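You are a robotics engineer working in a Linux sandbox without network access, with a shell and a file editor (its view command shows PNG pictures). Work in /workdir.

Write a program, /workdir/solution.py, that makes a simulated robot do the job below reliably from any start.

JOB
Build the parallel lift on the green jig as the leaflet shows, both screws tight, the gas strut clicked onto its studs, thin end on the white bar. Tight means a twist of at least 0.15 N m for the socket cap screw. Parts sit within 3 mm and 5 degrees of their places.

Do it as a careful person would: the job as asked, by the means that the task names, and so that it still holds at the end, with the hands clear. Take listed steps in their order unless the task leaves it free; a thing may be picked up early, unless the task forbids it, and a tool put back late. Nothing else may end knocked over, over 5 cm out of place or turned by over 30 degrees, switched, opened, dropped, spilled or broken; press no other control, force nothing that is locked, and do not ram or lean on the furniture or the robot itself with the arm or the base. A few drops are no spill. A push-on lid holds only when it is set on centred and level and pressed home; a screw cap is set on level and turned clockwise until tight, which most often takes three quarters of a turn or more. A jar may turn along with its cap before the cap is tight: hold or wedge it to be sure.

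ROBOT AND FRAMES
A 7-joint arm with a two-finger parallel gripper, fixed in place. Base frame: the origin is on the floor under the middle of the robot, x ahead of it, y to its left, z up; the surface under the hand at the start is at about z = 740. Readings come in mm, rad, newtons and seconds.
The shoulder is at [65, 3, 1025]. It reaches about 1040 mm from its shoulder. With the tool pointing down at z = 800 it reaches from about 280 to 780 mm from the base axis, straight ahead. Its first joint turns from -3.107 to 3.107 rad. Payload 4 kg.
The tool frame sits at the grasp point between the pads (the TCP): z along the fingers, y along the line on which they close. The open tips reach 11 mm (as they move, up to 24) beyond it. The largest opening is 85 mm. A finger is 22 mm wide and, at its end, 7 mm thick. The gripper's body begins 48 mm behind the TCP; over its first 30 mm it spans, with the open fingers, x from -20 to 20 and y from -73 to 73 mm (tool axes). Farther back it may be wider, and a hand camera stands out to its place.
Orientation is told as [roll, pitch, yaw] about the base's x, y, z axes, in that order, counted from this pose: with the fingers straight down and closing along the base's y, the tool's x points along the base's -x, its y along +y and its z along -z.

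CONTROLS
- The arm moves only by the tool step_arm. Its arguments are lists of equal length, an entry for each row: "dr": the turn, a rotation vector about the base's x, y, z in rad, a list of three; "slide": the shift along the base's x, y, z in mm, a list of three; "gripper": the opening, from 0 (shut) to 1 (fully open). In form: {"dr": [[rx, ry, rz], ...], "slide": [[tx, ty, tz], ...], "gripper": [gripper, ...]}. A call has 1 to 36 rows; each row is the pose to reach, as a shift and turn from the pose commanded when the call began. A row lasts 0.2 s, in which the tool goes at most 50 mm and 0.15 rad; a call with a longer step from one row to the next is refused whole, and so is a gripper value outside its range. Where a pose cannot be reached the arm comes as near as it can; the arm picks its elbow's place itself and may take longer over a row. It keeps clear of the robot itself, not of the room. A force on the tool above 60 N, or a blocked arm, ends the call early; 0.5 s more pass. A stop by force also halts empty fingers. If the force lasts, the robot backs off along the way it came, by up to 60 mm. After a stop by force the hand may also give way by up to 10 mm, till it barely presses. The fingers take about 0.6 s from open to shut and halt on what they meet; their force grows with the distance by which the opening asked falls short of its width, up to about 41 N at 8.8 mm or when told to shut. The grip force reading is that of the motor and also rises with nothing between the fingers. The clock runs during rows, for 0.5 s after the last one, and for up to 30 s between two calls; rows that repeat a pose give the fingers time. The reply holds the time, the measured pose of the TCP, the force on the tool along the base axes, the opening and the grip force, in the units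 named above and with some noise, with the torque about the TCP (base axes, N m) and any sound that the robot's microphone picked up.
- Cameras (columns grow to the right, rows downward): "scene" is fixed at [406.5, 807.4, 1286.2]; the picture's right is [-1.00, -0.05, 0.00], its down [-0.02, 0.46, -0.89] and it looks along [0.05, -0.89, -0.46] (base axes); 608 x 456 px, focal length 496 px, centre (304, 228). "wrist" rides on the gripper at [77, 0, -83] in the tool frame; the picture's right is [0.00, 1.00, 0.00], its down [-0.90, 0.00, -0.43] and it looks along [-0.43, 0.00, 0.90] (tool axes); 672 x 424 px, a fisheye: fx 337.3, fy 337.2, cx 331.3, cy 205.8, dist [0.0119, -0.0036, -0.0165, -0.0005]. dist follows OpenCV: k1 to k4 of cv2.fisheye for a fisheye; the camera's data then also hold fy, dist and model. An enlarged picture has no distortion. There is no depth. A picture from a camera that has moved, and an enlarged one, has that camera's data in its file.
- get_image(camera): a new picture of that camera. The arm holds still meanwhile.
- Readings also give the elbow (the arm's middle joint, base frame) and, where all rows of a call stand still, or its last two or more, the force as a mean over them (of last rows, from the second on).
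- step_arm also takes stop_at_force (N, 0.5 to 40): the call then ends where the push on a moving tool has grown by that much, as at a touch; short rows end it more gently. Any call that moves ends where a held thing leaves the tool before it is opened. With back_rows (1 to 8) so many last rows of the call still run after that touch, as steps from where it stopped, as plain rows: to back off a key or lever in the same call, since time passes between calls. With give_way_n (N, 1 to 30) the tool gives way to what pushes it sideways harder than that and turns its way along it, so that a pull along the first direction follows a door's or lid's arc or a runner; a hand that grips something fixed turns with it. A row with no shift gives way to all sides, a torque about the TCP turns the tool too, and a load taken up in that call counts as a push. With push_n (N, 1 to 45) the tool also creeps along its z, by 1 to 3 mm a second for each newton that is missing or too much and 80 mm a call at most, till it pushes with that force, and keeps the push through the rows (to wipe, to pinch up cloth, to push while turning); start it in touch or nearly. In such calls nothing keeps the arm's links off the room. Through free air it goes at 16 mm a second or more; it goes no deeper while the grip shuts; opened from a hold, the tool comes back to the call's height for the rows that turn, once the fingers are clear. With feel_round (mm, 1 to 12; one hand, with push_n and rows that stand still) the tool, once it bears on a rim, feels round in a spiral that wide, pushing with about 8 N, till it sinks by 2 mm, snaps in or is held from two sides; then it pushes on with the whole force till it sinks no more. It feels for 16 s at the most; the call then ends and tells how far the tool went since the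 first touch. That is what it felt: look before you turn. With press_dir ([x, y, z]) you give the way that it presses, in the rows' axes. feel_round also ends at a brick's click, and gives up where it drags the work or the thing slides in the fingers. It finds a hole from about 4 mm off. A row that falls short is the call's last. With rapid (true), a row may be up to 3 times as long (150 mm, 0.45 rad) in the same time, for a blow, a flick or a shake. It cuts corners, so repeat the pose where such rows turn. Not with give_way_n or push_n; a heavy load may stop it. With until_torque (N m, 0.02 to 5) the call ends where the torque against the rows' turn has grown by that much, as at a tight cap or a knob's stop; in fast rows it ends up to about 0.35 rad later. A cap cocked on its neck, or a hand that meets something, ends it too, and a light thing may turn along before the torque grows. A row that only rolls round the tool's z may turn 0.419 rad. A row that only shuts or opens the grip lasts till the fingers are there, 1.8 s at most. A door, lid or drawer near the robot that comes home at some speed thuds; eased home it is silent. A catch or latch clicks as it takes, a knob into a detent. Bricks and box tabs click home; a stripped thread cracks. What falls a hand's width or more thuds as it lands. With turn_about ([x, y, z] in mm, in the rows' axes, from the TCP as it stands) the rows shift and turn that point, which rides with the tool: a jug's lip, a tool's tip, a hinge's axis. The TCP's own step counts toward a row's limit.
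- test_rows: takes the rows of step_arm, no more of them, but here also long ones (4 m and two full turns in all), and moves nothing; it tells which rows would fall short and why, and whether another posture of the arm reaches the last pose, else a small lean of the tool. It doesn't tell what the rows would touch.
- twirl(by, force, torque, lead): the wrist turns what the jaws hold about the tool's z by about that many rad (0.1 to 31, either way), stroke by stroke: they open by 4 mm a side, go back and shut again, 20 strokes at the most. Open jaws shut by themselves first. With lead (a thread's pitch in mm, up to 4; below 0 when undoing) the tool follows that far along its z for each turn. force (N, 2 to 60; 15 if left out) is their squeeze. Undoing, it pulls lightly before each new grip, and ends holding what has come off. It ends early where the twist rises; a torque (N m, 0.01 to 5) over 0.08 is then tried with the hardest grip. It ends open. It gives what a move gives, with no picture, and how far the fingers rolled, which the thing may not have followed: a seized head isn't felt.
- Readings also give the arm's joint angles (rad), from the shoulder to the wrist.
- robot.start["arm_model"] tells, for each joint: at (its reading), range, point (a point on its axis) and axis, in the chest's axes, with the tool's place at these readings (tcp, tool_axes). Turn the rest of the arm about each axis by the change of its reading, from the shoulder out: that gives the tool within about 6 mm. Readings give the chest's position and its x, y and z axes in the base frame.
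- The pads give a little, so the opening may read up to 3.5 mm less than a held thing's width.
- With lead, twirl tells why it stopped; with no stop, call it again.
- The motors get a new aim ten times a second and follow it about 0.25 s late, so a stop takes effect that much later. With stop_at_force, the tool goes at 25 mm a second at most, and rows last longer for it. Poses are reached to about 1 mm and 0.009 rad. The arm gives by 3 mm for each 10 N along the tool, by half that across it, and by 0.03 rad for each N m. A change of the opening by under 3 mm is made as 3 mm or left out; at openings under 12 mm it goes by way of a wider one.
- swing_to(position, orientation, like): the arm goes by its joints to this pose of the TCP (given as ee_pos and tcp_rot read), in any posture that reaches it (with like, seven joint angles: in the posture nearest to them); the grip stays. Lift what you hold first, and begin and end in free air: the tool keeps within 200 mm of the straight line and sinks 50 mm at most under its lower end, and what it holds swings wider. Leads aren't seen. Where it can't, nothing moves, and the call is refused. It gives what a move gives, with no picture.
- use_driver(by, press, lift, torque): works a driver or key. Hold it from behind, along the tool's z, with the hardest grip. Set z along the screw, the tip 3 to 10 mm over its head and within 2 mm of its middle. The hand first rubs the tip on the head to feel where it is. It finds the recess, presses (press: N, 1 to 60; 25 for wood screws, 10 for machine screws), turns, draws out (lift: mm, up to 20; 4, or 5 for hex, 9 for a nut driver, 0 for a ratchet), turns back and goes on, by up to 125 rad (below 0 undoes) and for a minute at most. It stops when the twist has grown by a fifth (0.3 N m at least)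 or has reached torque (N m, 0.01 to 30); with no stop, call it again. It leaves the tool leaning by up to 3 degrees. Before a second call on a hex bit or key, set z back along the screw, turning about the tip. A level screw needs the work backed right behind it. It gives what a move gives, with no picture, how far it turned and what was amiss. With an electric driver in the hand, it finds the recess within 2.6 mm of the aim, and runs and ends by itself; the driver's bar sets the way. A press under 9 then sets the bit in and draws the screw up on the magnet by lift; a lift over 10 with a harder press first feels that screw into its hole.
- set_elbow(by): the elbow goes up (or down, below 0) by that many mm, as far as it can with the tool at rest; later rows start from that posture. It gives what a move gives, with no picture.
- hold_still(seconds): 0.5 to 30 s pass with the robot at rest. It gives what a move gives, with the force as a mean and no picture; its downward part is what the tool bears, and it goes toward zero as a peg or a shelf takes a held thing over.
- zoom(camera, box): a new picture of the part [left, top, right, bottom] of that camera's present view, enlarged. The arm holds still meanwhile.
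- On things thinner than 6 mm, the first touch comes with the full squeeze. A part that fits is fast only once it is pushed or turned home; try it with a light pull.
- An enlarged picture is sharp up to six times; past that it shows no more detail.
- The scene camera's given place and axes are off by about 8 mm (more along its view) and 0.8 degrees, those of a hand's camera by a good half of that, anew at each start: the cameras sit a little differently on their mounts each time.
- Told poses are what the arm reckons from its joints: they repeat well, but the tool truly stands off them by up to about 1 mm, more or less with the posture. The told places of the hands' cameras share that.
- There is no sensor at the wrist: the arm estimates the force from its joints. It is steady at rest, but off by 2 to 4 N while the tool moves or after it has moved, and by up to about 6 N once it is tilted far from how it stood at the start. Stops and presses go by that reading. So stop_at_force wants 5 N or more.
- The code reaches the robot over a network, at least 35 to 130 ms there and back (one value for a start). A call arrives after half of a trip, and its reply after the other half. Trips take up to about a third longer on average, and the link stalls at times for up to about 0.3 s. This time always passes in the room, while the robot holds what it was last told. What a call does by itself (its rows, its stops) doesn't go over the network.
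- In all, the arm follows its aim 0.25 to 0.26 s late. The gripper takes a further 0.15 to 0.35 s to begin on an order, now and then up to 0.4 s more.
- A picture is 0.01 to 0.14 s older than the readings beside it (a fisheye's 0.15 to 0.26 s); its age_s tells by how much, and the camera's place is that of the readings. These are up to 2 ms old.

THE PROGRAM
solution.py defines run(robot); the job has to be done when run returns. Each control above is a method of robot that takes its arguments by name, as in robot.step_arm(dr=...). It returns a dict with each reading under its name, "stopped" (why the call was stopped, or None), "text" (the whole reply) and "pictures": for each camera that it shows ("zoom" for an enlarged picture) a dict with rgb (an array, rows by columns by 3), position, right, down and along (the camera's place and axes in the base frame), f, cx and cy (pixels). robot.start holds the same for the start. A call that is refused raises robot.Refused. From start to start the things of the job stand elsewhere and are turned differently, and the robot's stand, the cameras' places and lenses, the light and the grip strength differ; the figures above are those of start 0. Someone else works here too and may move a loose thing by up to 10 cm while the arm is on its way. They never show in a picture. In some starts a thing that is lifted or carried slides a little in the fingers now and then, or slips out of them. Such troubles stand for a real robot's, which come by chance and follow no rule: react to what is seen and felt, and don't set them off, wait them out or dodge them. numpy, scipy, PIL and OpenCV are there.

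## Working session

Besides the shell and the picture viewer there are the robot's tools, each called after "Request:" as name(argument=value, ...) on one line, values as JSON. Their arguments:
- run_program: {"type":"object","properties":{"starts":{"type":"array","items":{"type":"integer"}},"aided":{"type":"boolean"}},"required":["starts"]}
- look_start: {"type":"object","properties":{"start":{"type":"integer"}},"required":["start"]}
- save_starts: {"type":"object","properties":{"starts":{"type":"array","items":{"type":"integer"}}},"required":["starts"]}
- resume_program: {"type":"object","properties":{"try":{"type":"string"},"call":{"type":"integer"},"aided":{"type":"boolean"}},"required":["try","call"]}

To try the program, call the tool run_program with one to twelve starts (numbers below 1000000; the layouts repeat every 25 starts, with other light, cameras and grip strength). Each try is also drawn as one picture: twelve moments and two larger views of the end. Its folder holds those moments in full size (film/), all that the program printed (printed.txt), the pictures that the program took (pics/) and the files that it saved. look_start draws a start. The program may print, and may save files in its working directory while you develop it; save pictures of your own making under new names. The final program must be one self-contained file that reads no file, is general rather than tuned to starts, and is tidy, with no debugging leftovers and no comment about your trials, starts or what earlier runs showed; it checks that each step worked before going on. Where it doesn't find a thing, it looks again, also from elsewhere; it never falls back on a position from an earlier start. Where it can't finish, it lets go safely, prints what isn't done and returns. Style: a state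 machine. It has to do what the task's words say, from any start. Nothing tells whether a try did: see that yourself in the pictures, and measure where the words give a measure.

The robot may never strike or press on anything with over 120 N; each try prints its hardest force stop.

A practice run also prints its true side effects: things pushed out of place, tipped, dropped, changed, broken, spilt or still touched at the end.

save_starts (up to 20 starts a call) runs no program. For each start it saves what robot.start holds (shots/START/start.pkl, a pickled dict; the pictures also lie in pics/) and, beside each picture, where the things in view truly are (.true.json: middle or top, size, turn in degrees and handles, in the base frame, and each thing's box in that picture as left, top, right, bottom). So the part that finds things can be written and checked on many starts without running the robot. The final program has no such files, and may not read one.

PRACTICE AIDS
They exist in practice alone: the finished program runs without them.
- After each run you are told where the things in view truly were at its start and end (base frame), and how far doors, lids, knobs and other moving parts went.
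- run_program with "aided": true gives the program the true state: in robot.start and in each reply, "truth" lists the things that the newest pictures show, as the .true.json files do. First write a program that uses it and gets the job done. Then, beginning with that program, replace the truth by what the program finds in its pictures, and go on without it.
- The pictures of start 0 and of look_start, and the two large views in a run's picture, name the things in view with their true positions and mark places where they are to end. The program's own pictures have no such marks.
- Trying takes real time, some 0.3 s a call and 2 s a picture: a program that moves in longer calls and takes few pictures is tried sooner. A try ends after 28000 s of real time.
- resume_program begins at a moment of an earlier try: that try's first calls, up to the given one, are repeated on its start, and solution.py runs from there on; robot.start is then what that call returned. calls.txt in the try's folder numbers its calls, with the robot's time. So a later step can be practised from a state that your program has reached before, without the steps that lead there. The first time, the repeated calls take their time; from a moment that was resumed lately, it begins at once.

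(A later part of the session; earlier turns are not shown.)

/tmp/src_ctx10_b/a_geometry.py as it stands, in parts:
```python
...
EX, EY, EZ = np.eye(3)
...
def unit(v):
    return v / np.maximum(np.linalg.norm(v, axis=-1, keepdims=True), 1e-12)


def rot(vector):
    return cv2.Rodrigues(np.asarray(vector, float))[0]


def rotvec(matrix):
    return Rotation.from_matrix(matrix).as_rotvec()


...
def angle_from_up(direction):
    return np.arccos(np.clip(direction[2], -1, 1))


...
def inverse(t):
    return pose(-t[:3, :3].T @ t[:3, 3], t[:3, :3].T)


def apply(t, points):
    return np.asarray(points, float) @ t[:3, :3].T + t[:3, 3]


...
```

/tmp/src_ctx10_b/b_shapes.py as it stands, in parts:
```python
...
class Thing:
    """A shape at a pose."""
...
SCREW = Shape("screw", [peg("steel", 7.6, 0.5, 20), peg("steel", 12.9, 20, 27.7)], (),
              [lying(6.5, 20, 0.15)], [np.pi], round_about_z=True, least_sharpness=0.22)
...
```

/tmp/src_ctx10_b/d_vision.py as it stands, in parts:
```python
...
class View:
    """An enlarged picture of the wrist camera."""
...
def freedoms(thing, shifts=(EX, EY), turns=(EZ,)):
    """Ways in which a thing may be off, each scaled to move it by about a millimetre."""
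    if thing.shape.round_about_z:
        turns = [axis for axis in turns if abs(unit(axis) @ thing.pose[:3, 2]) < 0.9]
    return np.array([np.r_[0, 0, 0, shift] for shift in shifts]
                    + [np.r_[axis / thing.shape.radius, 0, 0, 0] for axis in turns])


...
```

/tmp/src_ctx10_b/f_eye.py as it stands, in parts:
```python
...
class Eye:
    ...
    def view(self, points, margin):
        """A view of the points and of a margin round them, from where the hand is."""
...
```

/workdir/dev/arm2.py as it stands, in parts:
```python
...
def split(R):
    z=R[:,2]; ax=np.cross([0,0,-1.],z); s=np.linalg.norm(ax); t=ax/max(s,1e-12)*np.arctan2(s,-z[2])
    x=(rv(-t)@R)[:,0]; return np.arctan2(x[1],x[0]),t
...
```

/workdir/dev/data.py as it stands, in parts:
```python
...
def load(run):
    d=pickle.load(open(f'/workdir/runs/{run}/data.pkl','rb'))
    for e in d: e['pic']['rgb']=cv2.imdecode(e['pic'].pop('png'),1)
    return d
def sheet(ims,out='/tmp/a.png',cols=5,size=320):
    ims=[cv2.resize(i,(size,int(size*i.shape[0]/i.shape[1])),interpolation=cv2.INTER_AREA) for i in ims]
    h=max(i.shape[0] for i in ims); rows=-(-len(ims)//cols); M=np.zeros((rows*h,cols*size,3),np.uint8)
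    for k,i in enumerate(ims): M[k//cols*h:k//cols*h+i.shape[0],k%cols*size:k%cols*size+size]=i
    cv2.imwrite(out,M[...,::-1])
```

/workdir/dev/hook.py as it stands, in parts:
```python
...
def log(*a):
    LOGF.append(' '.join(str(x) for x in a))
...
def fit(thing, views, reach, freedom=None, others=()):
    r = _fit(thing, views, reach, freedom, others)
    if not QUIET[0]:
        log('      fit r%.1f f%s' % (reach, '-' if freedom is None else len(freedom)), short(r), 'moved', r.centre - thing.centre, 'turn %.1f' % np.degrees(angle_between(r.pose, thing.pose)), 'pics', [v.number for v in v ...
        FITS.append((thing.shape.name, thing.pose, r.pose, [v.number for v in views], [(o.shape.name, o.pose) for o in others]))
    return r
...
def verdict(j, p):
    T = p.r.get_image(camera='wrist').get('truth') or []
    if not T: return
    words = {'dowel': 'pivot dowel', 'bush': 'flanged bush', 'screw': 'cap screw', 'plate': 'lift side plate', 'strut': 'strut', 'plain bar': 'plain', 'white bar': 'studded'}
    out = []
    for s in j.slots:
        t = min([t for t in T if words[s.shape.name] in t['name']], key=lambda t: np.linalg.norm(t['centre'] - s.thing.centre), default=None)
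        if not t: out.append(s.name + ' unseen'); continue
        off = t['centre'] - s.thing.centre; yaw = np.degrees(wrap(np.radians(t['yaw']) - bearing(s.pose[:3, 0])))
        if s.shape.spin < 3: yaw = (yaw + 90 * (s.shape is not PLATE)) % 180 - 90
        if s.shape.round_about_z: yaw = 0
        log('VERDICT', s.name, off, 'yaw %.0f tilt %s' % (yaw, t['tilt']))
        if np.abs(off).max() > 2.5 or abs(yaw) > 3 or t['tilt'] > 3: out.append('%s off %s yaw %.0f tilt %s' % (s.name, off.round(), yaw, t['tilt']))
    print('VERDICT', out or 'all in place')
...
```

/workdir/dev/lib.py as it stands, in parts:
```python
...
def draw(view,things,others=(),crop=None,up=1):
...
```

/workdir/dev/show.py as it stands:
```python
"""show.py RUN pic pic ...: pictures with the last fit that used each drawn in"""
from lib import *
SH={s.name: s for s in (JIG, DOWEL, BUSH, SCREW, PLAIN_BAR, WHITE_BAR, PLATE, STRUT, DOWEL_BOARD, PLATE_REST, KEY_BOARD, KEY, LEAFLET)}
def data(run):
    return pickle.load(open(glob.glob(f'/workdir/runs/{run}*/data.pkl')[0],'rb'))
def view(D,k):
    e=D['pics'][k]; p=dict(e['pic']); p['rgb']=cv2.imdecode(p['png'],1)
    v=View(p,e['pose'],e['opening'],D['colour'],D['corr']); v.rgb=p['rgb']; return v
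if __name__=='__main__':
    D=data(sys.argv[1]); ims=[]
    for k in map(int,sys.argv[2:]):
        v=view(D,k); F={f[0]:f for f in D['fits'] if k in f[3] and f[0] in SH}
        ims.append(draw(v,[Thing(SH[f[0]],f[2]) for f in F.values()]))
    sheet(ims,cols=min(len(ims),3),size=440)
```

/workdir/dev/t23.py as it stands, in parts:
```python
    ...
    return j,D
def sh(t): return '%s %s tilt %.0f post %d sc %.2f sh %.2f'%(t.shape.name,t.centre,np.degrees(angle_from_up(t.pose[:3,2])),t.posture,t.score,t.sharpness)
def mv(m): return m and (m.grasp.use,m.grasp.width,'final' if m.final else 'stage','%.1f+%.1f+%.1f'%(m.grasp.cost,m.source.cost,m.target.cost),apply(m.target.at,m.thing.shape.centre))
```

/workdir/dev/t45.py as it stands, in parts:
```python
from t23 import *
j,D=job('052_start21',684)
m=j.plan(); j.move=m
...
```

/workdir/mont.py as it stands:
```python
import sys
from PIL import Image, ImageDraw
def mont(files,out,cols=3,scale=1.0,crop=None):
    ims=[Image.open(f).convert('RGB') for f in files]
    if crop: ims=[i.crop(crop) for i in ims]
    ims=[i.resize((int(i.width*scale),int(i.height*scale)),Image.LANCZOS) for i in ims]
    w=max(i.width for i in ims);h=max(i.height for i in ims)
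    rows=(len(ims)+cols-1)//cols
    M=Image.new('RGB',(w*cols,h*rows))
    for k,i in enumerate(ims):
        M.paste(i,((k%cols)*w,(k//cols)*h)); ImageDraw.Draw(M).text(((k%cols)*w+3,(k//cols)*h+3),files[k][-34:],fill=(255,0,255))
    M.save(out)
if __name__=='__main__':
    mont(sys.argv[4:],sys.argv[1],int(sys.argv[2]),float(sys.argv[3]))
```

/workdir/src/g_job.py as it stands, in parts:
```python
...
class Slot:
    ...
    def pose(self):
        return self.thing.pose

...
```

View /tmp/a.png

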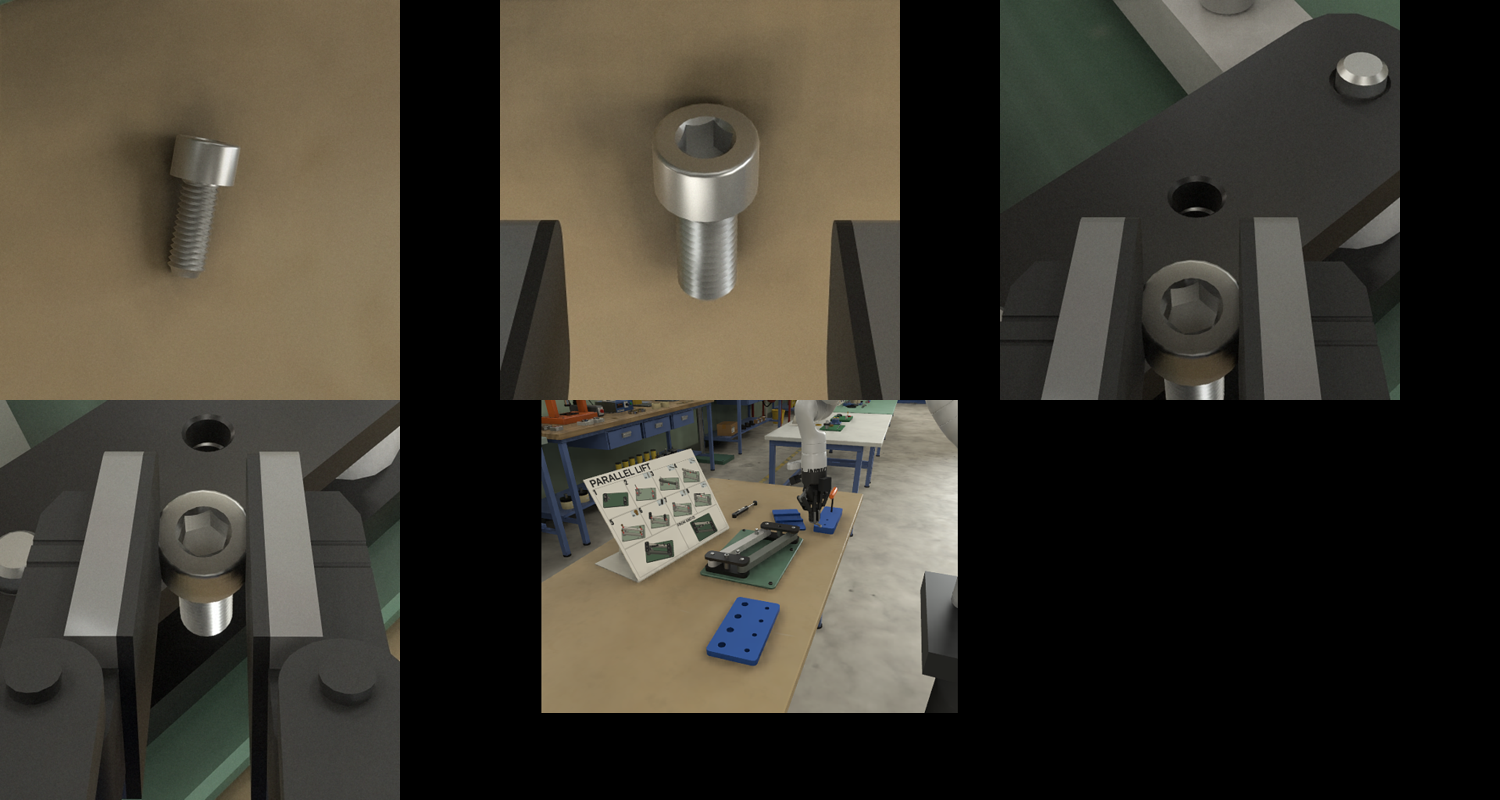

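```bash
cd /workdir && grep -n "^== .* screw\|   move screw\|SLIDE" runs/055_start103/log.txt | tail -32 | cut -c1-200; cat > dev/t49.py <<'EOF'
"""jumps of the held part in the tool frame"""
import re,glob,numpy as np
for f in sorted(glob.glob('/workdir/runs/0[2-5]*/log.txt')):
    if int(f.split('/')[3][:3]) in (34,35,36,46,47,48,49,50,51): continue
    prev=None; st=''; w=0
    for l in open(f):
        if l.startswith('=='):
            st=l[3:].split(' after')[0]
            if st.startswith('take'): prev=None
        m=re.search(r' w ([\d.]+) j',l)
        if m: w=float(m[1]); call=l.split()[0]
        m=re.search(r'HELD.*in tool \[(.*?)\].* tilt (\S+) belief tilt (\S+)',l)
        if m and w>5:
            v=np.array(m[1].split(),float)
            if st.split()[0] in('take','aim') and np.linalg.norm(v-(prev if prev is not None else 0))>2.7: print(f.split('/')[3],call,st,prev,v,m[2],m[3])
            prev=v
EOF
python dev/t49.py | tr -s ' ' | head -60
```

```text
674:      SLIDE 0.0
764:      SLIDE 0.0
864:      SLIDE 0.0
976:      SLIDE 0.0
1079:      SLIDE 0.0
1177:      SLIDE 0.0
1252:      SLIDE 0.0
1300:   move screw [ 423.72 -341.35  745.47] final cost 0.0+1.9+3.7 open 27 27 from [485.52  -0.76 765.25  -2.8   -0.    -0.  ] to [623.27   0.14 810.05  -1.32  -1.38  -0.35]
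1302:== inspect screw 1 after call 727
1307:   move screw [ 423.61 -340.78  745.47] final cost 0.0+1.8+3.7 open 27 27 from [485.07  -0.76 765.25  -2.79  -0.    -0.  ] to [623.27   0.14 810.05  -1.32  -1.38  -0.35]
1308:== take screw 1 after call 729
1320:== aim screw 1 after call 736
1329:      SLIDE 0.0
1330:== insert screw 1 after call 740
1379:== leave_in_place screw 1 after call 756
1385:== choose screw 1 after call 758
1388:   move screw [ 423.71 -340.72  745.47] final cost 0.0+1.8+3.7 open 27 27 from [485.07  -0.76 765.25  -2.79  -0.    -0.  ] to [623.74   0.14 810.05  -1.32  -1.38  -0.35]
1389:== tighten screw 1 after call 759
1432:== choose screw 1 after call 778
1433:   move screw [ 757.84 -249.86  745.47] final cost 0.9+0.6+4.8 open 27 27 from [732.25  -0.36 768.57  -1.96   0.05  -0.18] to [573.52  -0.27 811.85  -1.56  -1.3   -0.04]
1434:== inspect screw 2 after call 778
1438:   move screw [ 758.43 -249.63  745.47] final cost 0.9+0.6+4.8 open 27 27 from [733.06  -0.36 768.57  -1.94   0.06  -0.18] to [573.52  -0.27 811.85  -1.56  -1.3   -0.04]
1439:== take screw 2 after call 780
1449:== aim screw 2 after call 786
1456:      SLIDE 0.0
1457:== insert screw 2 after call 789
1497:== leave_in_place screw 2 after call 802
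1503:== choose screw 2 after call 804
1506:   move screw [ 758.46 -249.69  745.47] final cost 0.9+0.6+4.8 open 27 27 from [733.06  -0.36 768.57  -1.94   0.06  -0.18] to [573.83  -0.27 811.85  -1.56  -1.3   -0.04]
1507:== tighten screw 2 after call 805
1552:== choose screw 2 after call 825
1645:      SLIDE 0.0
030_start12 #262 take plain bar None [-0.4 -3.29 15.6 ] 0 1
030_start12 #295 aim plain bar [-0.32 -0.45 -0.79] [-0.98 0.19 3.31] 0 0
030_start12 #335 aim white bar [ 0.35 -0.11 -0.47] [-1.1 0.33 3.73] 0 0
033_start17 #626 aim plate 2 [-0.41 -0.12 0.43] [-0.43 -0.2 4.53] 0 0
037_start35 #558 take bush 3 None [-0.59 -0.2 3.5 ] 0 0
038_start27 #52 take dowel 1 None [-0.07 -0.13 9.34] 1 0
038_start27 #53 aim dowel 1 [-0.07 -0.13 9.34] [-0.12 -0.2 16.14] 2 0
038_start27 #254 take dowel 4 None [0.18 0.43 2.85] 90 90
038_start53 #324 aim plain bar [-0.8 -0.37 -0.21] [-0.7 -0.13 3.39] 0 0
038_start53 #410 take white bar None [ 0.12 -1.78 -18.27] 3 180
038_start53 #873 aim plate 1 [-1.09 -0.65 0.23] [-1.23 -0.3 3.83] 0 0
038_start65 #305 aim white bar [-0.04 0.1 -0.01] [-0.56 0.43 3.25] 0 0
038_start65 #751 aim screw 2 [ 0.8 -0.03 1.05] [-1.48 -1.13 2.93] 9 0
042_start56 #272 aim dowel 3 [-1. 0.23 0.02] [-0.89 0.12 3.02] 0 0
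043_start64 #228 take dowel 3 None [-0.5 0.22 9.7 ] 1 0
043_start64 #417 aim white bar [ 0.73 0.13 -0.72] [0.11 0.4 4.27] 0 0
043_start64 #922 aim plate 1 [ 0.45 -0.17 -0.75] [-0.27 0.5 6.05] 0 0
043_start81 #317 aim plain bar [-0.05 0.22 -0.1 ] [-0.3 0.21 3.5 ] 0 0
043_start85 #569 take bush 3 None [ 1.9 -0.67 -2.07] 0 0
043_start85 #785 take screw 1 None [ 1.38 -0.24 -2.6 ] 81 81
045_start20 #253 aim plain bar [-0.17 0.1 -0.97] [-0.45 0.06 2.62] 0 0
045_start21 #692 take screw 1 None [-1.97 0.3 2.38] 81 81
053_start69 #925 take strut None [-2.35 2.42 13.9 ] 5 0
053_start89 #556 take bush 4 None [-0.14 -0.19 -3.93] 0 0
```

```bash
cd /workdir && ls runs/055_start103/pics | grep png | tail -14 | tr '\n' ' '; cat dev/cp.py | head -20; cd dev && python - <<'EOF'
from t23 import *
from PIL import Image
D=data('055_start103')
ims=[Image.fromarray(cv2.imdecode(p['pic']['png'],1)) for p in D['pics'] if 779<=p['call']<=790]
print([p['call'] for p in D['pics'] if 779<=p['call']<=790])
ims+=[Image.open(f'/workdir/runs/054_start103/pics/{n}_zoom.png').convert('RGB') for n in (856,858,866,867)]
W=Image.new('RGB',(1600,800))
for k,i in enumerate(ims):
    i.thumbnail((400,400)); W.paste(i,(k%4*400,k//4*400))
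W.save('/tmp/a.png')
EOF
```

```text
898_zoom.png 900_zoom.png 902_zoom.png 904_zoom.png 906_zoom.png 908_zoom.png 910_zoom.png 912_zoom.png 914_zoom.png 917_zoom.png 919_zoom.png 921_zoom.png 927_zoom.png 986_wrist.png """cp.py RUN out cols scale call... : montage of the zooms taken at these calls"""
import sys,glob,os
sys.path.insert(0,'/workdir')
from mont import mont
def pic_of(run):
    calls=[int(l.split()[0]) for l in open(f'runs/{run}/calls.txt') if l.rstrip().endswith('zoom')]
    pics=sorted(glob.glob(f'runs/{run}/pics/*_zoom.png'),key=lambda f:int(os.path.basename(f).split('_')[0]))
    return dict(zip(calls,pics)),len(calls),len(pics)
if __name__=='__main__':
    files=[]
    for a in sys.argv[4:]:
        if 'start' in a: m,n1,n2=pic_of(a); print(n1,n2)
        else: files.append(m[int(a)])
    mont(files,sys.argv[1],int(sys.argv[2]),float(sys.argv[3]))
[780, 782, 788, 789]
```

View /tmp/a.png

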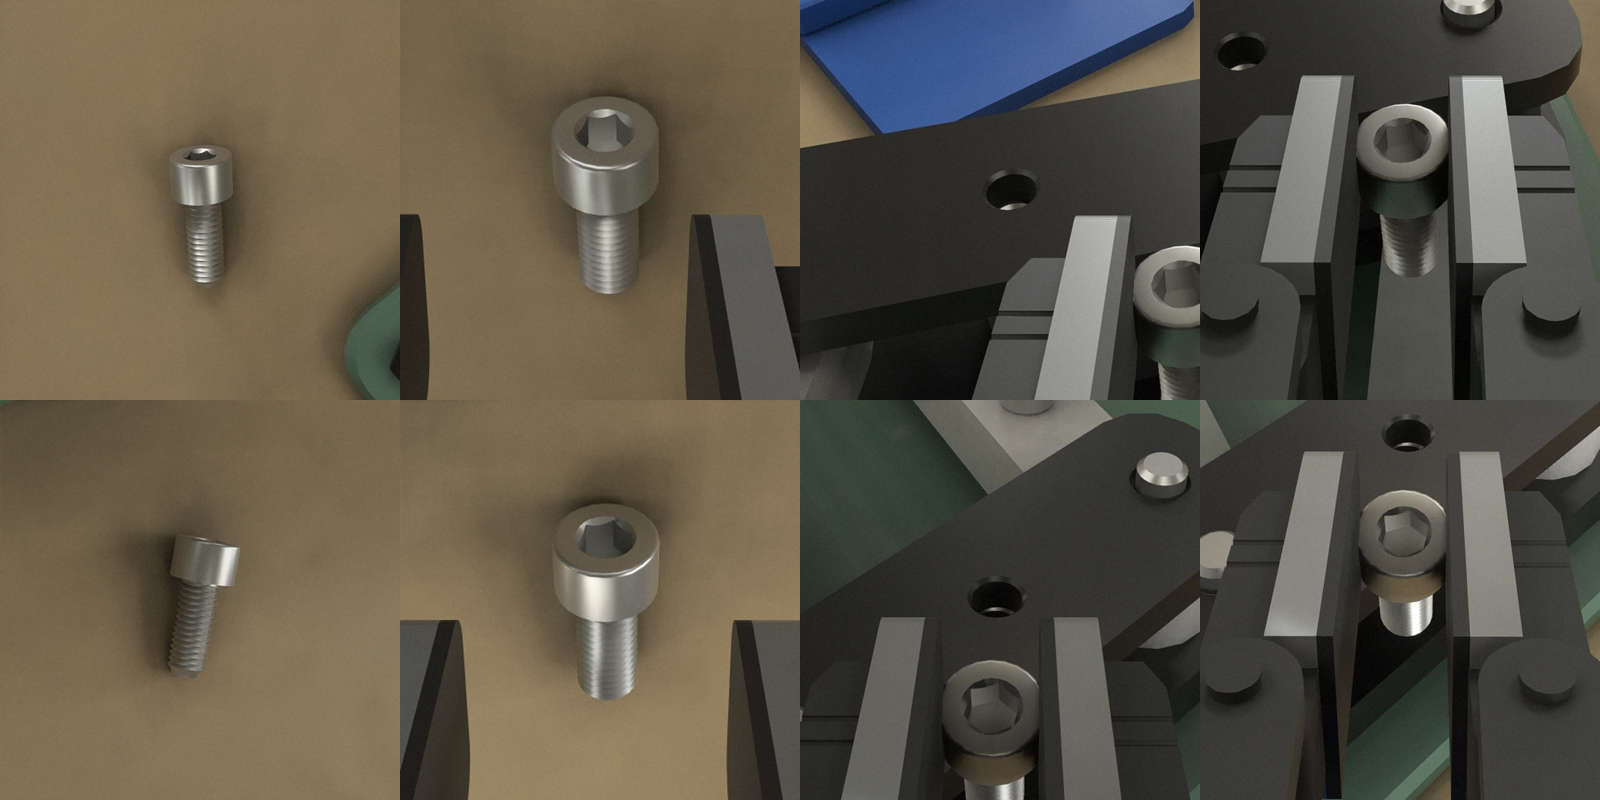

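```bash
cd /workdir; sed -n 1,265p src/d_vision.py; cat src/f_eye.py; cat dev/show.py | head -40
```

```text
# ---------------------------------------------------------------------------------------
# Seeing
# ---------------------------------------------------------------------------------------

# Each colour as ranges of (lightness, warmth, greenness), counted from the table's own.
COLOURS = {"table": ((-9, 9), (-0.16, 0.2), (-0.09, 0.09)),
           "brass": ((-9, 9), (0.22, 9), (0.07, 9)),
           "orange": ((-9, 9), (0.55, 9), (-9, 0.1)),
           "blue": ((-9, 9), (-9, -0.8), (-9, 9)),
           "green": ((-0.9, 9), (-0.8, -0.2), (0.07, 9)),
           "neutral": ((-9, 9), (-0.8, -0.16), (-9, 0.06)),
           "steel": ((-0.5, 9), (-0.8, -0.16), (-9, 0.06)),
           "white": ((0.15, 9), (-0.8, -0.16), (-9, 0.06)),
           "grey": ((-0.6, 0.2), (-0.8, -0.16), (-9, 0.07)),
           "black": ((-9, -0.6), (-0.8, 0.1), (-9, 0.09))}
PALE = {None, "steel", "neutral", "white", "grey"}
SHADED = {"white": "neutral", "grey": "neutral"}
COLOUR_BLUR = (0.16, 0.1, 0.04)
EDGE_WEIGHTS = np.array([1.0, 1.5, 2.0])
WORK_AREA = (660, 0), np.array([450, 750])
PERCHES = (0, 8, 16, 24, 32, 40, 48, 56)
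SIGHT_STEPS = np.array([1, 2.5, 5, 8, 12, 17, 23, 30, 38, 48, 60, 75, 90, 110])[:, None, None]


def colour_features(rgb):
    r, g, b = cv2.split(np.log(cv2.GaussianBlur(rgb.astype(np.float32), (0, 0), 0.7) + 6))
    return cv2.merge([(r + g + b) / 3, r - b, g - (r + b) / 2])


def colour_of(block, at):
    """Steel is told from the table by its hue alone, from the black parts by its lightness too."""
    return "neutral" if block.colour == "steel" and at[2, 3] < TABLE_HEIGHT + 6.5 else block.colour


def alike(colour, other):
    return colour == other or {colour, other} <= PALE or {colour, other} == {"neutral", "black"}


def table_colour(pictures):
    """The table is the warmest of the large surfaces in view."""
    pixels = np.vstack([colour_features(p["rgb"])[::6, ::6].reshape(-1, 3) for p in pictures])
    counts, bins = np.histogram(pixels[:, 1], np.arange(-0.5, 1.5, 0.02))
    counts = ndimage.gaussian_filter1d(counts.astype(float), 1.5)
    peaks = (counts == ndimage.maximum_filter1d(counts, 9)) & (counts > 0.15 * counts.max())
    warmth = bins[np.flatnonzero(peaks)[-1]] + 0.01
    return np.median(pixels[np.abs(pixels[:, 1] - warmth) < 0.06], axis=0)


class View:
    """An enlarged picture of the wrist camera."""

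    def __init__(self, picture, tool, opening, table, correction=np.eye(4)):
        self.told = pose(picture["position"],
                         np.c_[picture["right"], picture["down"], picture["along"]])
        self.camera = self.told @ correction
        self.f = picture["f"]
        self.middle = np.array([picture["cx"], picture["cy"]]) - 0.5
        self.features = colour_features(picture["rgb"]) - np.float32(table)
        self.size = np.array(self.features.shape[1::-1])
        self.tool, self.maps = tool, {}
        self.clear = 1 - self.cover([apply(tool, part) for part in finger_parts(opening)], 1.5)

    @property
    def eye(self):
        return self.camera[:3, 3]

    def project(self, points):
        p = apply(inverse(self.camera), points)
        return self.middle + self.f * p[..., :2] / np.maximum(p[..., 2:], 1.0)

    def scale(self, points):
        """Pixels to the millimetre at these points."""
        return self.f / np.maximum(apply(inverse(self.camera), points)[..., 2], 1.0)

    def cover(self, clouds, margin):
        """A mask of the convex hulls of point clouds, grown by a margin in mm."""
        mask = np.zeros(self.size[::-1], np.uint8)
        for cloud in clouds:
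            cloud = cloud[self.scale(cloud) < self.f / 20]
            if len(cloud) > 2:
                hull = cv2.convexHull(np.int32(np.clip(self.project(cloud), -9000, 9000)))
                cv2.fillConvexPoly(mask, hull, 1)
                grown = int(2 * margin * np.median(self.scale(cloud))) + 1
                cv2.polylines(mask, [hull], True, 1, min(grown, 200))
        return mask.astype(np.float32)

    def colour(self, name):
        """How well each pixel suits a colour, from 0 to 1."""
        if name not in self.maps:
            suits = np.ones(self.size[::-1], np.float32)
            for x, (low, high), blur in zip(cv2.split(self.features), COLOURS[name], COLOUR_BLUR):
                suits *= np.clip(np.minimum(x - low, high - x) / (2 * blur) + 0.5, 0, 1)
            self.maps = dict([*self.maps.items()][-2:] + [(name, suits)])
        return self.maps[name]

    def shows(self, points, border=4):
        uv = self.project(points).reshape(-1, 2)
        inside = np.all((uv > border) & (uv < self.size - 1 - border), axis=1)
        return inside & (sample(self.clear, uv[:, None])[:, 0] > 0.99)

    def flatten(self, image, corner, size, step, height):
        """The image as it falls on a level plane, with columns along x and rows along y."""
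        intrinsic = np.array([[self.f, 0, self.middle[0]], [0, self.f, self.middle[1]], [0, 0, 1]])
        origin = np.r_[corner, height] - self.eye
        plane = self.camera[:3, :3].T @ np.c_[EX * step, EY * step, origin]
        blur = 0.4 * step * self.f / abs(self.eye[2] - height)
        flat = cv2.warpPerspective(cv2.GaussianBlur(image, (0, 0), blur), intrinsic @ plane,
                                   tuple(size), flags=cv2.INTER_LINEAR | cv2.WARP_INVERSE_MAP)
        columns, rows = np.ogrid[:size[0], :size[1]]
        return flat * (plane[2, 0] * columns + plane[2, 1] * rows + plane[2, 2] > 0).T


def sample(image, uv):
    uv = np.float32(uv)
    return cv2.remap(image, uv[..., 0], uv[..., 1], cv2.INTER_LINEAR,
                     borderMode=cv2.BORDER_REPLICATE)


class Outline:
    """The edges of a thing that a view should show."""

    def __init__(self, thing, view, others=()):
        eye = apply(inverse(thing.pose), view.eye)
        pieces = [(*block.silhouette(eye),
                   SHADED.get(block.colour, colour_of(block, thing.pose)) or "")
                  for block in thing.shape.blocks if block.colour != "bulk"]
        pieces += [(ring.points, ring.tangents, "" if ring.solid else "hole")
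                   for ring in thing.shape.rings if ring.facing * (eye[2] - ring.centre[2]) > 0]
        points = apply(thing.pose, np.vstack([piece[0] for piece in pieces]))
        tangents = np.vstack([piece[1] for piece in pieces]) @ thing.pose[:3, :3].T
        colours = np.concatenate([[piece[2]] * len(piece[0]) for piece in pieces])
        sight = points + SIGHT_STEPS * unit(view.eye - points)
        exposed = np.ones(len(points), bool)
        if thing.shape.blocks:
            exposed = thing.distance(sight).min(axis=0) > -0.8
        seen = exposed & view.shows(points)
        for other in others:
            if (other is not thing and np.linalg.norm(other.centre - thing.centre)
                    < other.shape.radius + thing.shape.radius + 60):
                seen &= other.distance(sight).min(axis=0) > -0.5
        self.view, self.share = view, seen.sum() / max(exposed.sum(), 1)
        self.points, self.colours = points[seen], colours[seen]
        self.uv, self.scale = view.project(self.points), view.scale(self.points)
        run = unit(view.project(self.points + 0.1 * tangents[seen]) - self.uv)
        self.outward = np.c_[-run[:, 1], run[:, 0]]

    def across(self, offsets):
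        """Pixels at offsets in mm from each edge point, outward."""
        pixels = np.multiply.outer(self.scale, offsets)
        return self.uv[:, None] + pixels[..., None] * self.outward[:, None]

    def own_colour(self, offsets):
        result = np.zeros((len(self.points), len(offsets)))
        for name in set(self.colours) & set(COLOURS):
            of = self.colours == name
            result[of] = sample(self.view.colour(name), self.across(offsets)[of])
        return result

    def strength(self, offsets, blur):
        """How much the picture looks like this edge at each offset, from 0 to 1."""
        sigma = max(blur, 0.9 / self.scale.mean()) / (offsets[1] - offsets[0])

        def step(profile):
            return ndimage.gaussian_filter1d(profile, sigma, axis=1, order=1) * sigma * 2.5

        change = step(sample(self.view.features, self.across(offsets)))
        size = np.linalg.norm(change * EDGE_WEIGHTS, axis=2)
        hole = self.colours == "hole"
        size[hole] *= np.where(change[hole, :, 0] > 0, 1.0, 0.3)
        coloured = np.isin(self.colours, list(COLOURS))[:, None]
        return (np.where(coloured, 0.5, 1.0) * size / (size + 0.3)
                + 0.5 * np.clip(-step(self.own_colour(offsets)), 0, 1))

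    def response(self, centre, freedom):
        """How far each edge point moves outward for a step along each freedom."""
        moves = freedom[:, None, 3:] + np.cross(freedom[:, None, :3], self.points - centre)
        shift = (self.view.project(self.points + 0.1 * moves) - self.uv) / 0.1
        return (np.sum(shift * self.outward, axis=2) / self.scale).T


def freedoms(thing, shifts=(EX, EY), turns=(EZ,)):
    """Ways in which a thing may be off, each scaled to move it by about a millimetre."""
    if thing.shape.round_about_z:
        turns = [axis for axis in turns if abs(unit(axis) @ thing.pose[:3, 2]) < 0.9]
    return np.array([np.r_[0, 0, 0, shift] for shift in shifts]
                    + [np.r_[axis / thing.shape.radius, 0, 0, 0] for axis in turns])


def nudged(thing, twist):
    turn = rot(twist[:3])
    return pose(thing.centre + twist[3:] - turn @ thing.centre, turn) @ thing.pose


def fit(thing, views, reach, freedom=None, others=()):
    """Moves a thing by up to about reach till its edges lie on those in the views."""
    thing = Thing(thing.shape, thing.pose, 0.0)
    freedom = freedoms(thing) if freedom is None else freedom
    dice = np.random.default_rng(0)
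    for span in [s for s in (reach, reach / 2.5, reach / 6) if s > 0.9] + [0.8, 0.5]:
        outlines = [o for o in (Outline(thing, v, others) for v in views) if len(o.points) > 5]
        if not outlines:
            return thing
        offsets = np.linspace(-2 * span - 0.6, 2 * span + 0.6, 101)
        strength = np.vstack([o.strength(offsets, span / 7) for o in outlines])
        response = np.vstack([o.response(thing.centre, freedom) for o in outlines])
        rows, best = np.arange(len(strength))[:, None], np.zeros(len(freedom))
        for spread, count in ((1.0, 1200), (0.35, 300), (0.12, 200), (0.04, 100), (0.015, 100)):
            guesses = best + dice.uniform(-1, 1, (count, len(best))) * span * spread
            guesses[0] = best
            at = np.clip((response @ guesses.T - offsets[0]) / (offsets[1] - offsets[0]), 0, 99.99)
            index = at.astype(int)
            value = strength[rows, index] + (at - index) * np.diff(strength)[rows, index]
            merit = value.mean(axis=0) - 0.004 * np.sum((guesses / span) ** 2, axis=1)
            best = guesses[merit.argmax()]
        thing.pose = nudged(thing, best @ freedom)
    thing.sharpness = merit.max()
    thing.score, thing.share = agreement(thing, views, others)
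    return thing


def agreement(thing, views, others=()):
    """How well the colours on both sides of a thing's outline suit it, and how much is seen."""
    votes, share = [np.zeros(8)], 0.0
    for view in views:
        outline = Outline(thing, view, others)
        coloured = np.isin(outline.colours, list(COLOURS))
        if coloured.any():
            depth = max(1.0, 1.8 / outline.scale.mean(), thing.shape.radius / 60)
            sides = outline.own_colour(depth * np.array([-1.6, -1.0, 1.0, 1.6]))[coloured]
            votes.append(np.clip(sides[:, :2].max(axis=1) - sides[:, 2:].min(axis=1), 0, 1))
        share = max(share, outline.share)
    return np.concatenate(votes).mean(), share


def chart(views, colour, corner, size, step, height, known=()):
    """A level map of a colour from all views: 1 where it is, -1 where not, 0 where unseen.

    Known things are left out where they hide that level or could be taken for the colour.
    """
    total, weight = np.zeros((2, size[1], size[0]), np.float32)
    x, y = np.meshgrid(*(c + step * np.arange(n, dtype=np.float32) for c, n in zip(corner, size)))
    hiding = []
    for thing, block in [(thing, block) for thing in known for block in thing.shape.blocks]:
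        corners = apply(thing.pose, block.corners)
        if alike(colour, block.colour):
            hiding.append(corners)
        elif corners[:, 2].max() > height - 2:
            hiding.append(np.maximum(corners, [-np.inf, -np.inf, height]))
    for view in views:
        clear = view.clear * (1 - view.cover(hiding, 1.0))
        steep = 1 / (1 + ((x - view.eye[0]) ** 2 + (y - view.eye[1]) ** 2)
                     / (view.eye[2] - height) ** 2) ** 3
        votes = clear * (2 * view.colour(colour) - 1)
        total += steep * view.flatten(votes, corner, size, step, height)
        weight += steep * view.flatten(clear, corner, size, step, height)
    return total / (weight + 0.02)


def stencils(shape, at, step, height):
    """For each colour of a shape, weights that reward it inside and punish it around."""
    half = int((shape.radius + 12) / step) + 2
    centre = apply(at, shape.centre)
    names = sorted({colour_of(block, at) for block in shape.blocks} & set(COLOURS))


# ---------------------------------------------------------------------------------------
# The camera on the hand
# ---------------------------------------------------------------------------------------

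SURVEY_BOX = (166, 5, 496, 335)


class Eye:
    """Takes enlarged pictures with the wrist camera."""

    def __init__(self, robot, hand):
        self.robot, self.hand = robot, hand
        self.lens = robot.start["pictures"]["wrist"]
        self.correction = np.eye(4)
        self.table_colour = None

    def overlook(self, radius, azimuth, height, pitch):
        """The tool's pose that puts the camera at a place round the shoulder."""
        axes = tool_axes(azimuth, pitch)
        return pose(self.hand.round_shoulder(radius, azimuth, height) - axes @ CAMERA_MOUNT[:3, 3],
                    axes)

    def shoot(self, box):
        reply = self.robot.zoom(camera="wrist", box=[int(edge) for edge in box])
        return reply["pictures"]["zoom"], self.hand.pose, self.hand.opening

    def develop(self, shot):
        return View(*shot, self.table_colour, self.correction)

    def view(self, points, margin):
        """A view of the points and of a margin round them, from where the hand is."""
        camera = self.hand.pose @ CAMERA_MOUNT @ self.correction
        pixels = fisheye_pixels(camera, self.lens, points)
        border = margin * self.lens["f"] / np.linalg.norm(points.mean(axis=0) - camera[:3, 3])
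        size = np.array(self.lens["rgb"].shape[1::-1])
        half = np.clip(np.ptp(pixels, axis=0).max() / 2 + border, 50, size[1] / 2 - 1)
        middle = np.clip((pixels.min(axis=0) + pixels.max(axis=0)) / 2, half, size - half)
        return self.develop(self.shoot([*(middle - half), *(middle + half)]))
"""show.py RUN pic pic ...: pictures with the last fit that used each drawn in"""
from lib import *
SH={s.name: s for s in (JIG, DOWEL, BUSH, SCREW, PLAIN_BAR, WHITE_BAR, PLATE, STRUT, DOWEL_BOARD, PLATE_REST, KEY_BOARD, KEY, LEAFLET)}
def data(run):
    return pickle.load(open(glob.glob(f'/workdir/runs/{run}*/data.pkl')[0],'rb'))
def view(D,k):
    e=D['pics'][k]; p=dict(e['pic']); p['rgb']=cv2.imdecode(p['png'],1)
    v=View(p,e['pose'],e['opening'],D['colour'],D['corr']); v.rgb=p['rgb']; return v
if __name__=='__main__':
    D=data(sys.argv[1]); ims=[]
    for k in map(int,sys.argv[2:]):
        v=view(D,k); F={f[0]:f for f in D['fits'] if k in f[3] and f[0] in SH}
        ims.append(draw(v,[Thing(SH[f[0]],f[2]) for f in F.values()]))
    sheet(ims,cols=min(len(ims),3),size=440)
```

```bash
cd /workdir/dev && cat > t50.py <<'EOF'
"""in-hand pivot of the screw against truth"""
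from t23 import *
import json,time
from PIL import Image
def pivot(thing,view,mode):
    across, head = view.tool[:3, 1], apply(thing.pose, EZ * 24)
    side=np.cross(across,unit(head-view.eye))
    shifts={0:(side,across/2),1:(view.tool[:3,0],view.tool[:3,2],across/2)}[mode]
    ways=freedoms(thing,shifts,[across])
    gs=[Thing(thing.shape,pose(head,rot(across*t))@pose(-head)@thing.pose) for t in np.arange(-0.45,0.46,0.15)]
    R=[fit(g,[view],2,ways) for g in gs]
    return max(R,key=lambda t:t.sharpness),R
def report(name,thing,v,truth,ims):
    s=name
    for mode in (0,1):
        b,R=pivot(thing,v,mode); T=v.tool[:3,:3]
        s+=' | turn %5.1f head %s tip %s sh %.2f'%(np.degrees(rotvec(b.pose[:3,:3]@thing.pose[:3,:3].T)@T[:,1]),((apply(b.pose,EZ*24)-apply(thing.pose,EZ*24))@T)[::2].round(1),((b.pose-thing.pose)[:3,3]@T)[::2].round(1),b.sharpness)
        if mode==0: ims.append(draw(v,[b])); s+=' tilt %.0f'%np.degrees(angle_from_up(b.pose[:3,2]))
    if truth: s+=' | TRUE tilt %s c %s'%(truth['tilt'],((truth['centre']-thing.centre)@T)[::2].round(1))
    print(s,flush=True)
ims=[]
for r in sorted(glob.glob('/workdir/runs/05[235]_*')):
    r=r.split('/')[-1]; D=data(r); P=D['pics']
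    for k,p in enumerate(P):
        if p['load'] and p['load'][0]=='screw' and P[k-1]['call']==p['call']-1 and r!='052_start21':
            th=Thing(SCREW,p['load'][1]); v=view(D,k)
            tr=min([t for t in p['truth'] if 'cap screw' in t['name']],key=lambda t:np.linalg.norm(t['centre']-th.centre),default=None)
            report(r[4:]+' #%d'%p['call'],th,v,tr,ims)
            if r=='055_start103': last=(D,p)
D,p=last; c=json.load(open('/workdir/runs/054_start103/pics/867_zoom.json')); c['rgb']=np.array(Image.open('/workdir/runs/054_start103/pics/867_zoom.png').convert('RGB'))
told=lambda c: pose(c['position'],np.c_[c['right'],c['down'],c['along']])
tool=told(c)@inverse(told(p['pic']))@p['pose']; v=View(c,tool,12.8,D['colour'],D['corr']); v.rgb=c['rgb']
report('054_103',Thing(SCREW,tool@inverse(p['pose'])@p['load'][1]),v,None,ims)
sheet(ims,cols=6,size=260)
EOF
python t50.py | tr -s ' '
```

```text
start113 #638 | turn 3.4 head [-0.4 -0.7] tip [0. 0.6] sh 0.37 tilt 3 | turn 3.4 head [-0.3 -0.9] tip [0.1 0.5] sh 0.37 | TRUE tilt 2 c [-0.4 -0. ]
start113 #685 | turn 2.7 head [-0.8 -1.1] tip [-0.6 0.1] sh 0.45 tilt 3 | turn 3.0 head [-0.5 -1.4] tip [-0.3 -0.2] sh 0.47 | TRUE tilt 1 c [-0.6 -0.2]
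start45 #656 | turn 3.0 head [ 0. -0.4] tip [0.4 0.8] sh 0.42 tilt 3 | turn 3.3 head [ 0.6 -1.1] tip [1. 0.2] sh 0.43 | TRUE tilt 1 c [-0.1 0.4]
start45 #704 | turn 3.9 head [-1. -1.4] tip [-0.7 0.2] sh 0.34 tilt 4 | turn 18.2 head [-1. -1.6] tip [1.3 5.7] sh 0.34 | TRUE tilt 2 c [-1.3 -0.3]
start46 #651 | turn 3.3 head [-0.8 -1.1] tip [-0.5 0.2] sh 0.40 tilt 3 | turn 3.5 head [-0.5 -1.4] tip [-0.3 -0. ] sh 0.40 | TRUE tilt 1 c [-0.7 0.3]
start46 #698 | turn 16.8 head [-0.4 0.2] tip [2.4 6.6] sh 0.25 tilt 17 | turn 12.5 head [ 1. -1.9] tip [2.9 2.9] sh 0.26 | TRUE tilt 1 c [0.5 0.4]
start47 #732 | turn 7.7 head [-1.5 -2.3] tip [-0.8 0.8] sh 0.38 tilt 7 | turn 7.9 head [-1. -3.] tip [-0.3 0.2] sh 0.37 | TRUE tilt 6 c [-1.8 -1. ]
start47 #798 | turn 2.2 head [ 0. -0.3] tip [0.3 0.6] sh 0.37 tilt 2 | turn 3.1 head [ 1.1 -1.8] tip [ 1.5 -0.5] sh 0.41 | TRUE tilt 1 c [ 0.4 -0.1]
start69 #770 | turn 3.4 head [-0.8 -1.1] tip [-0.5 0.3] sh 0.42 tilt 3 | turn 4.0 head [ 0.4 -2.7] tip [ 0.7 -1.1] sh 0.43 | TRUE tilt 1 c [-0.3 0.7]
start69 #877 | turn 2.4 head [-0.4 -0.6] tip [-0.1 0.3] sh 0.38 tilt 2 | turn 3.8 head [ 1. -2.8] tip [ 1.5 -1.3] sh 0.41 | TRUE tilt 0 c [-0.6 -0.6]
start89 #699 | turn 7.2 head [ 0.3 -0.7] tip [1. 2.2] sh 0.38 tilt 7 | turn 8.0 head [ 1.5 -2.4] tip [2.3 0.9] sh 0.42 | TRUE tilt 6 c [1.1 0.6]
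start89 #753 | turn 13.4 head [-0.5 0.4] tip [1.5 5.6] sh 0.24 tilt 13 | turn 14.4 head [ 0.9 -1.7] tip [3.2 3.9] sh 0.26 | TRUE tilt 1 c [-0.5 0.2]
start103 #740 | turn 3.7 head [ 0.9 -1.2] tip [1.2 0.3] sh 0.46 tilt 4 | turn 3.9 head [ 1.1 -1.6] tip [1.5 0. ] sh 0.46 | TRUE tilt 1 c [-0.8 -0. ]
start103 #789 | turn 2.5 head [-0.5 -0.7] tip [-0.2 0.4] sh 0.35 tilt 2 | turn 2.9 head [ 0. -1.4] tip [ 0.4 -0.2] sh 0.36 | TRUE tilt 1 c [-1.1 0. ]
start105 #703 | turn 3.7 head [-0.3 -0.8] tip [-0.1 0.7] sh 0.40 tilt 4 | turn 4.0 head [ 0.1 -1.4] tip [0.4 0.3] sh 0.40 | TRUE tilt 1 c [ 0.1 -0.4]
start105 #752 | turn 1.5 head [-0.7 -0.8] tip [-0.6 -0.2] sh 0.37 tilt 1 | turn 2.3 head [ 0.5 -2.4] tip [ 0.7 -1.5] sh 0.42 | TRUE tilt 0 c [ 0.5 -0.6]
start106 #688 | turn 3.3 head [-0.7 -1. ] tip [-0.4 0.3] sh 0.39 tilt 3 | turn 5.0 head [ 1.1 -3.6] tip [ 1.5 -1.5] sh 0.38 | TRUE tilt 1 c [-1.2 -0.3]
start106 #754 | turn 2.2 head [-0.7 -0.9] tip [-0.5 0. ] sh 0.37 tilt 2 | turn 2.5 head [-0.1 -1.7] tip [ 0.2 -0.7] sh 0.39 | TRUE tilt 1 c [ 0.2 -0.8]
start107 #708 | turn 3.6 head [-0.1 -0.6] tip [0.2 0.9] sh 0.42 tilt 4 | turn 6.6 head [ 3.3 -5.1] tip [ 3.8 -2.4] sh 0.47 | TRUE tilt 2 c [-0.1 0.1]
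start107 #759 | turn 2.8 head [-0.7 -0.9] tip [-0.4 0.2] sh 0.32 tilt 3 | turn 9.4 head [-0.5 -1.4] tip [0.9 2.3] sh 0.33 | TRUE tilt 2 c [-0.6 -0.6]
start108 #730 | turn 3.3 head [-1.1 -1.4] tip [-0.9 -0. ] sh 0.30 tilt 3 | turn -13.4 head [2.2 1.3] tip [ 2.1 -4.3] sh 0.31 | TRUE tilt 2 c [ 0.3 -0.1]
start108 #805 | turn 2.3 head [-0.4 -0.6] tip [-0.1 0.3] sh 0.38 tilt 2 | turn 2.9 head [ 0.5 -1.8] tip [ 0.8 -0.7] sh 0.41 | TRUE tilt 2 c [ 0.2 -0.3]
054_103 | turn 13.1 head [-1.6 -1.6] tip [0.4 3.5] sh 0.31 tilt 13 | turn 12.9 head [-2.1 -1. ] tip [-0. 4.] sh 0.32
```

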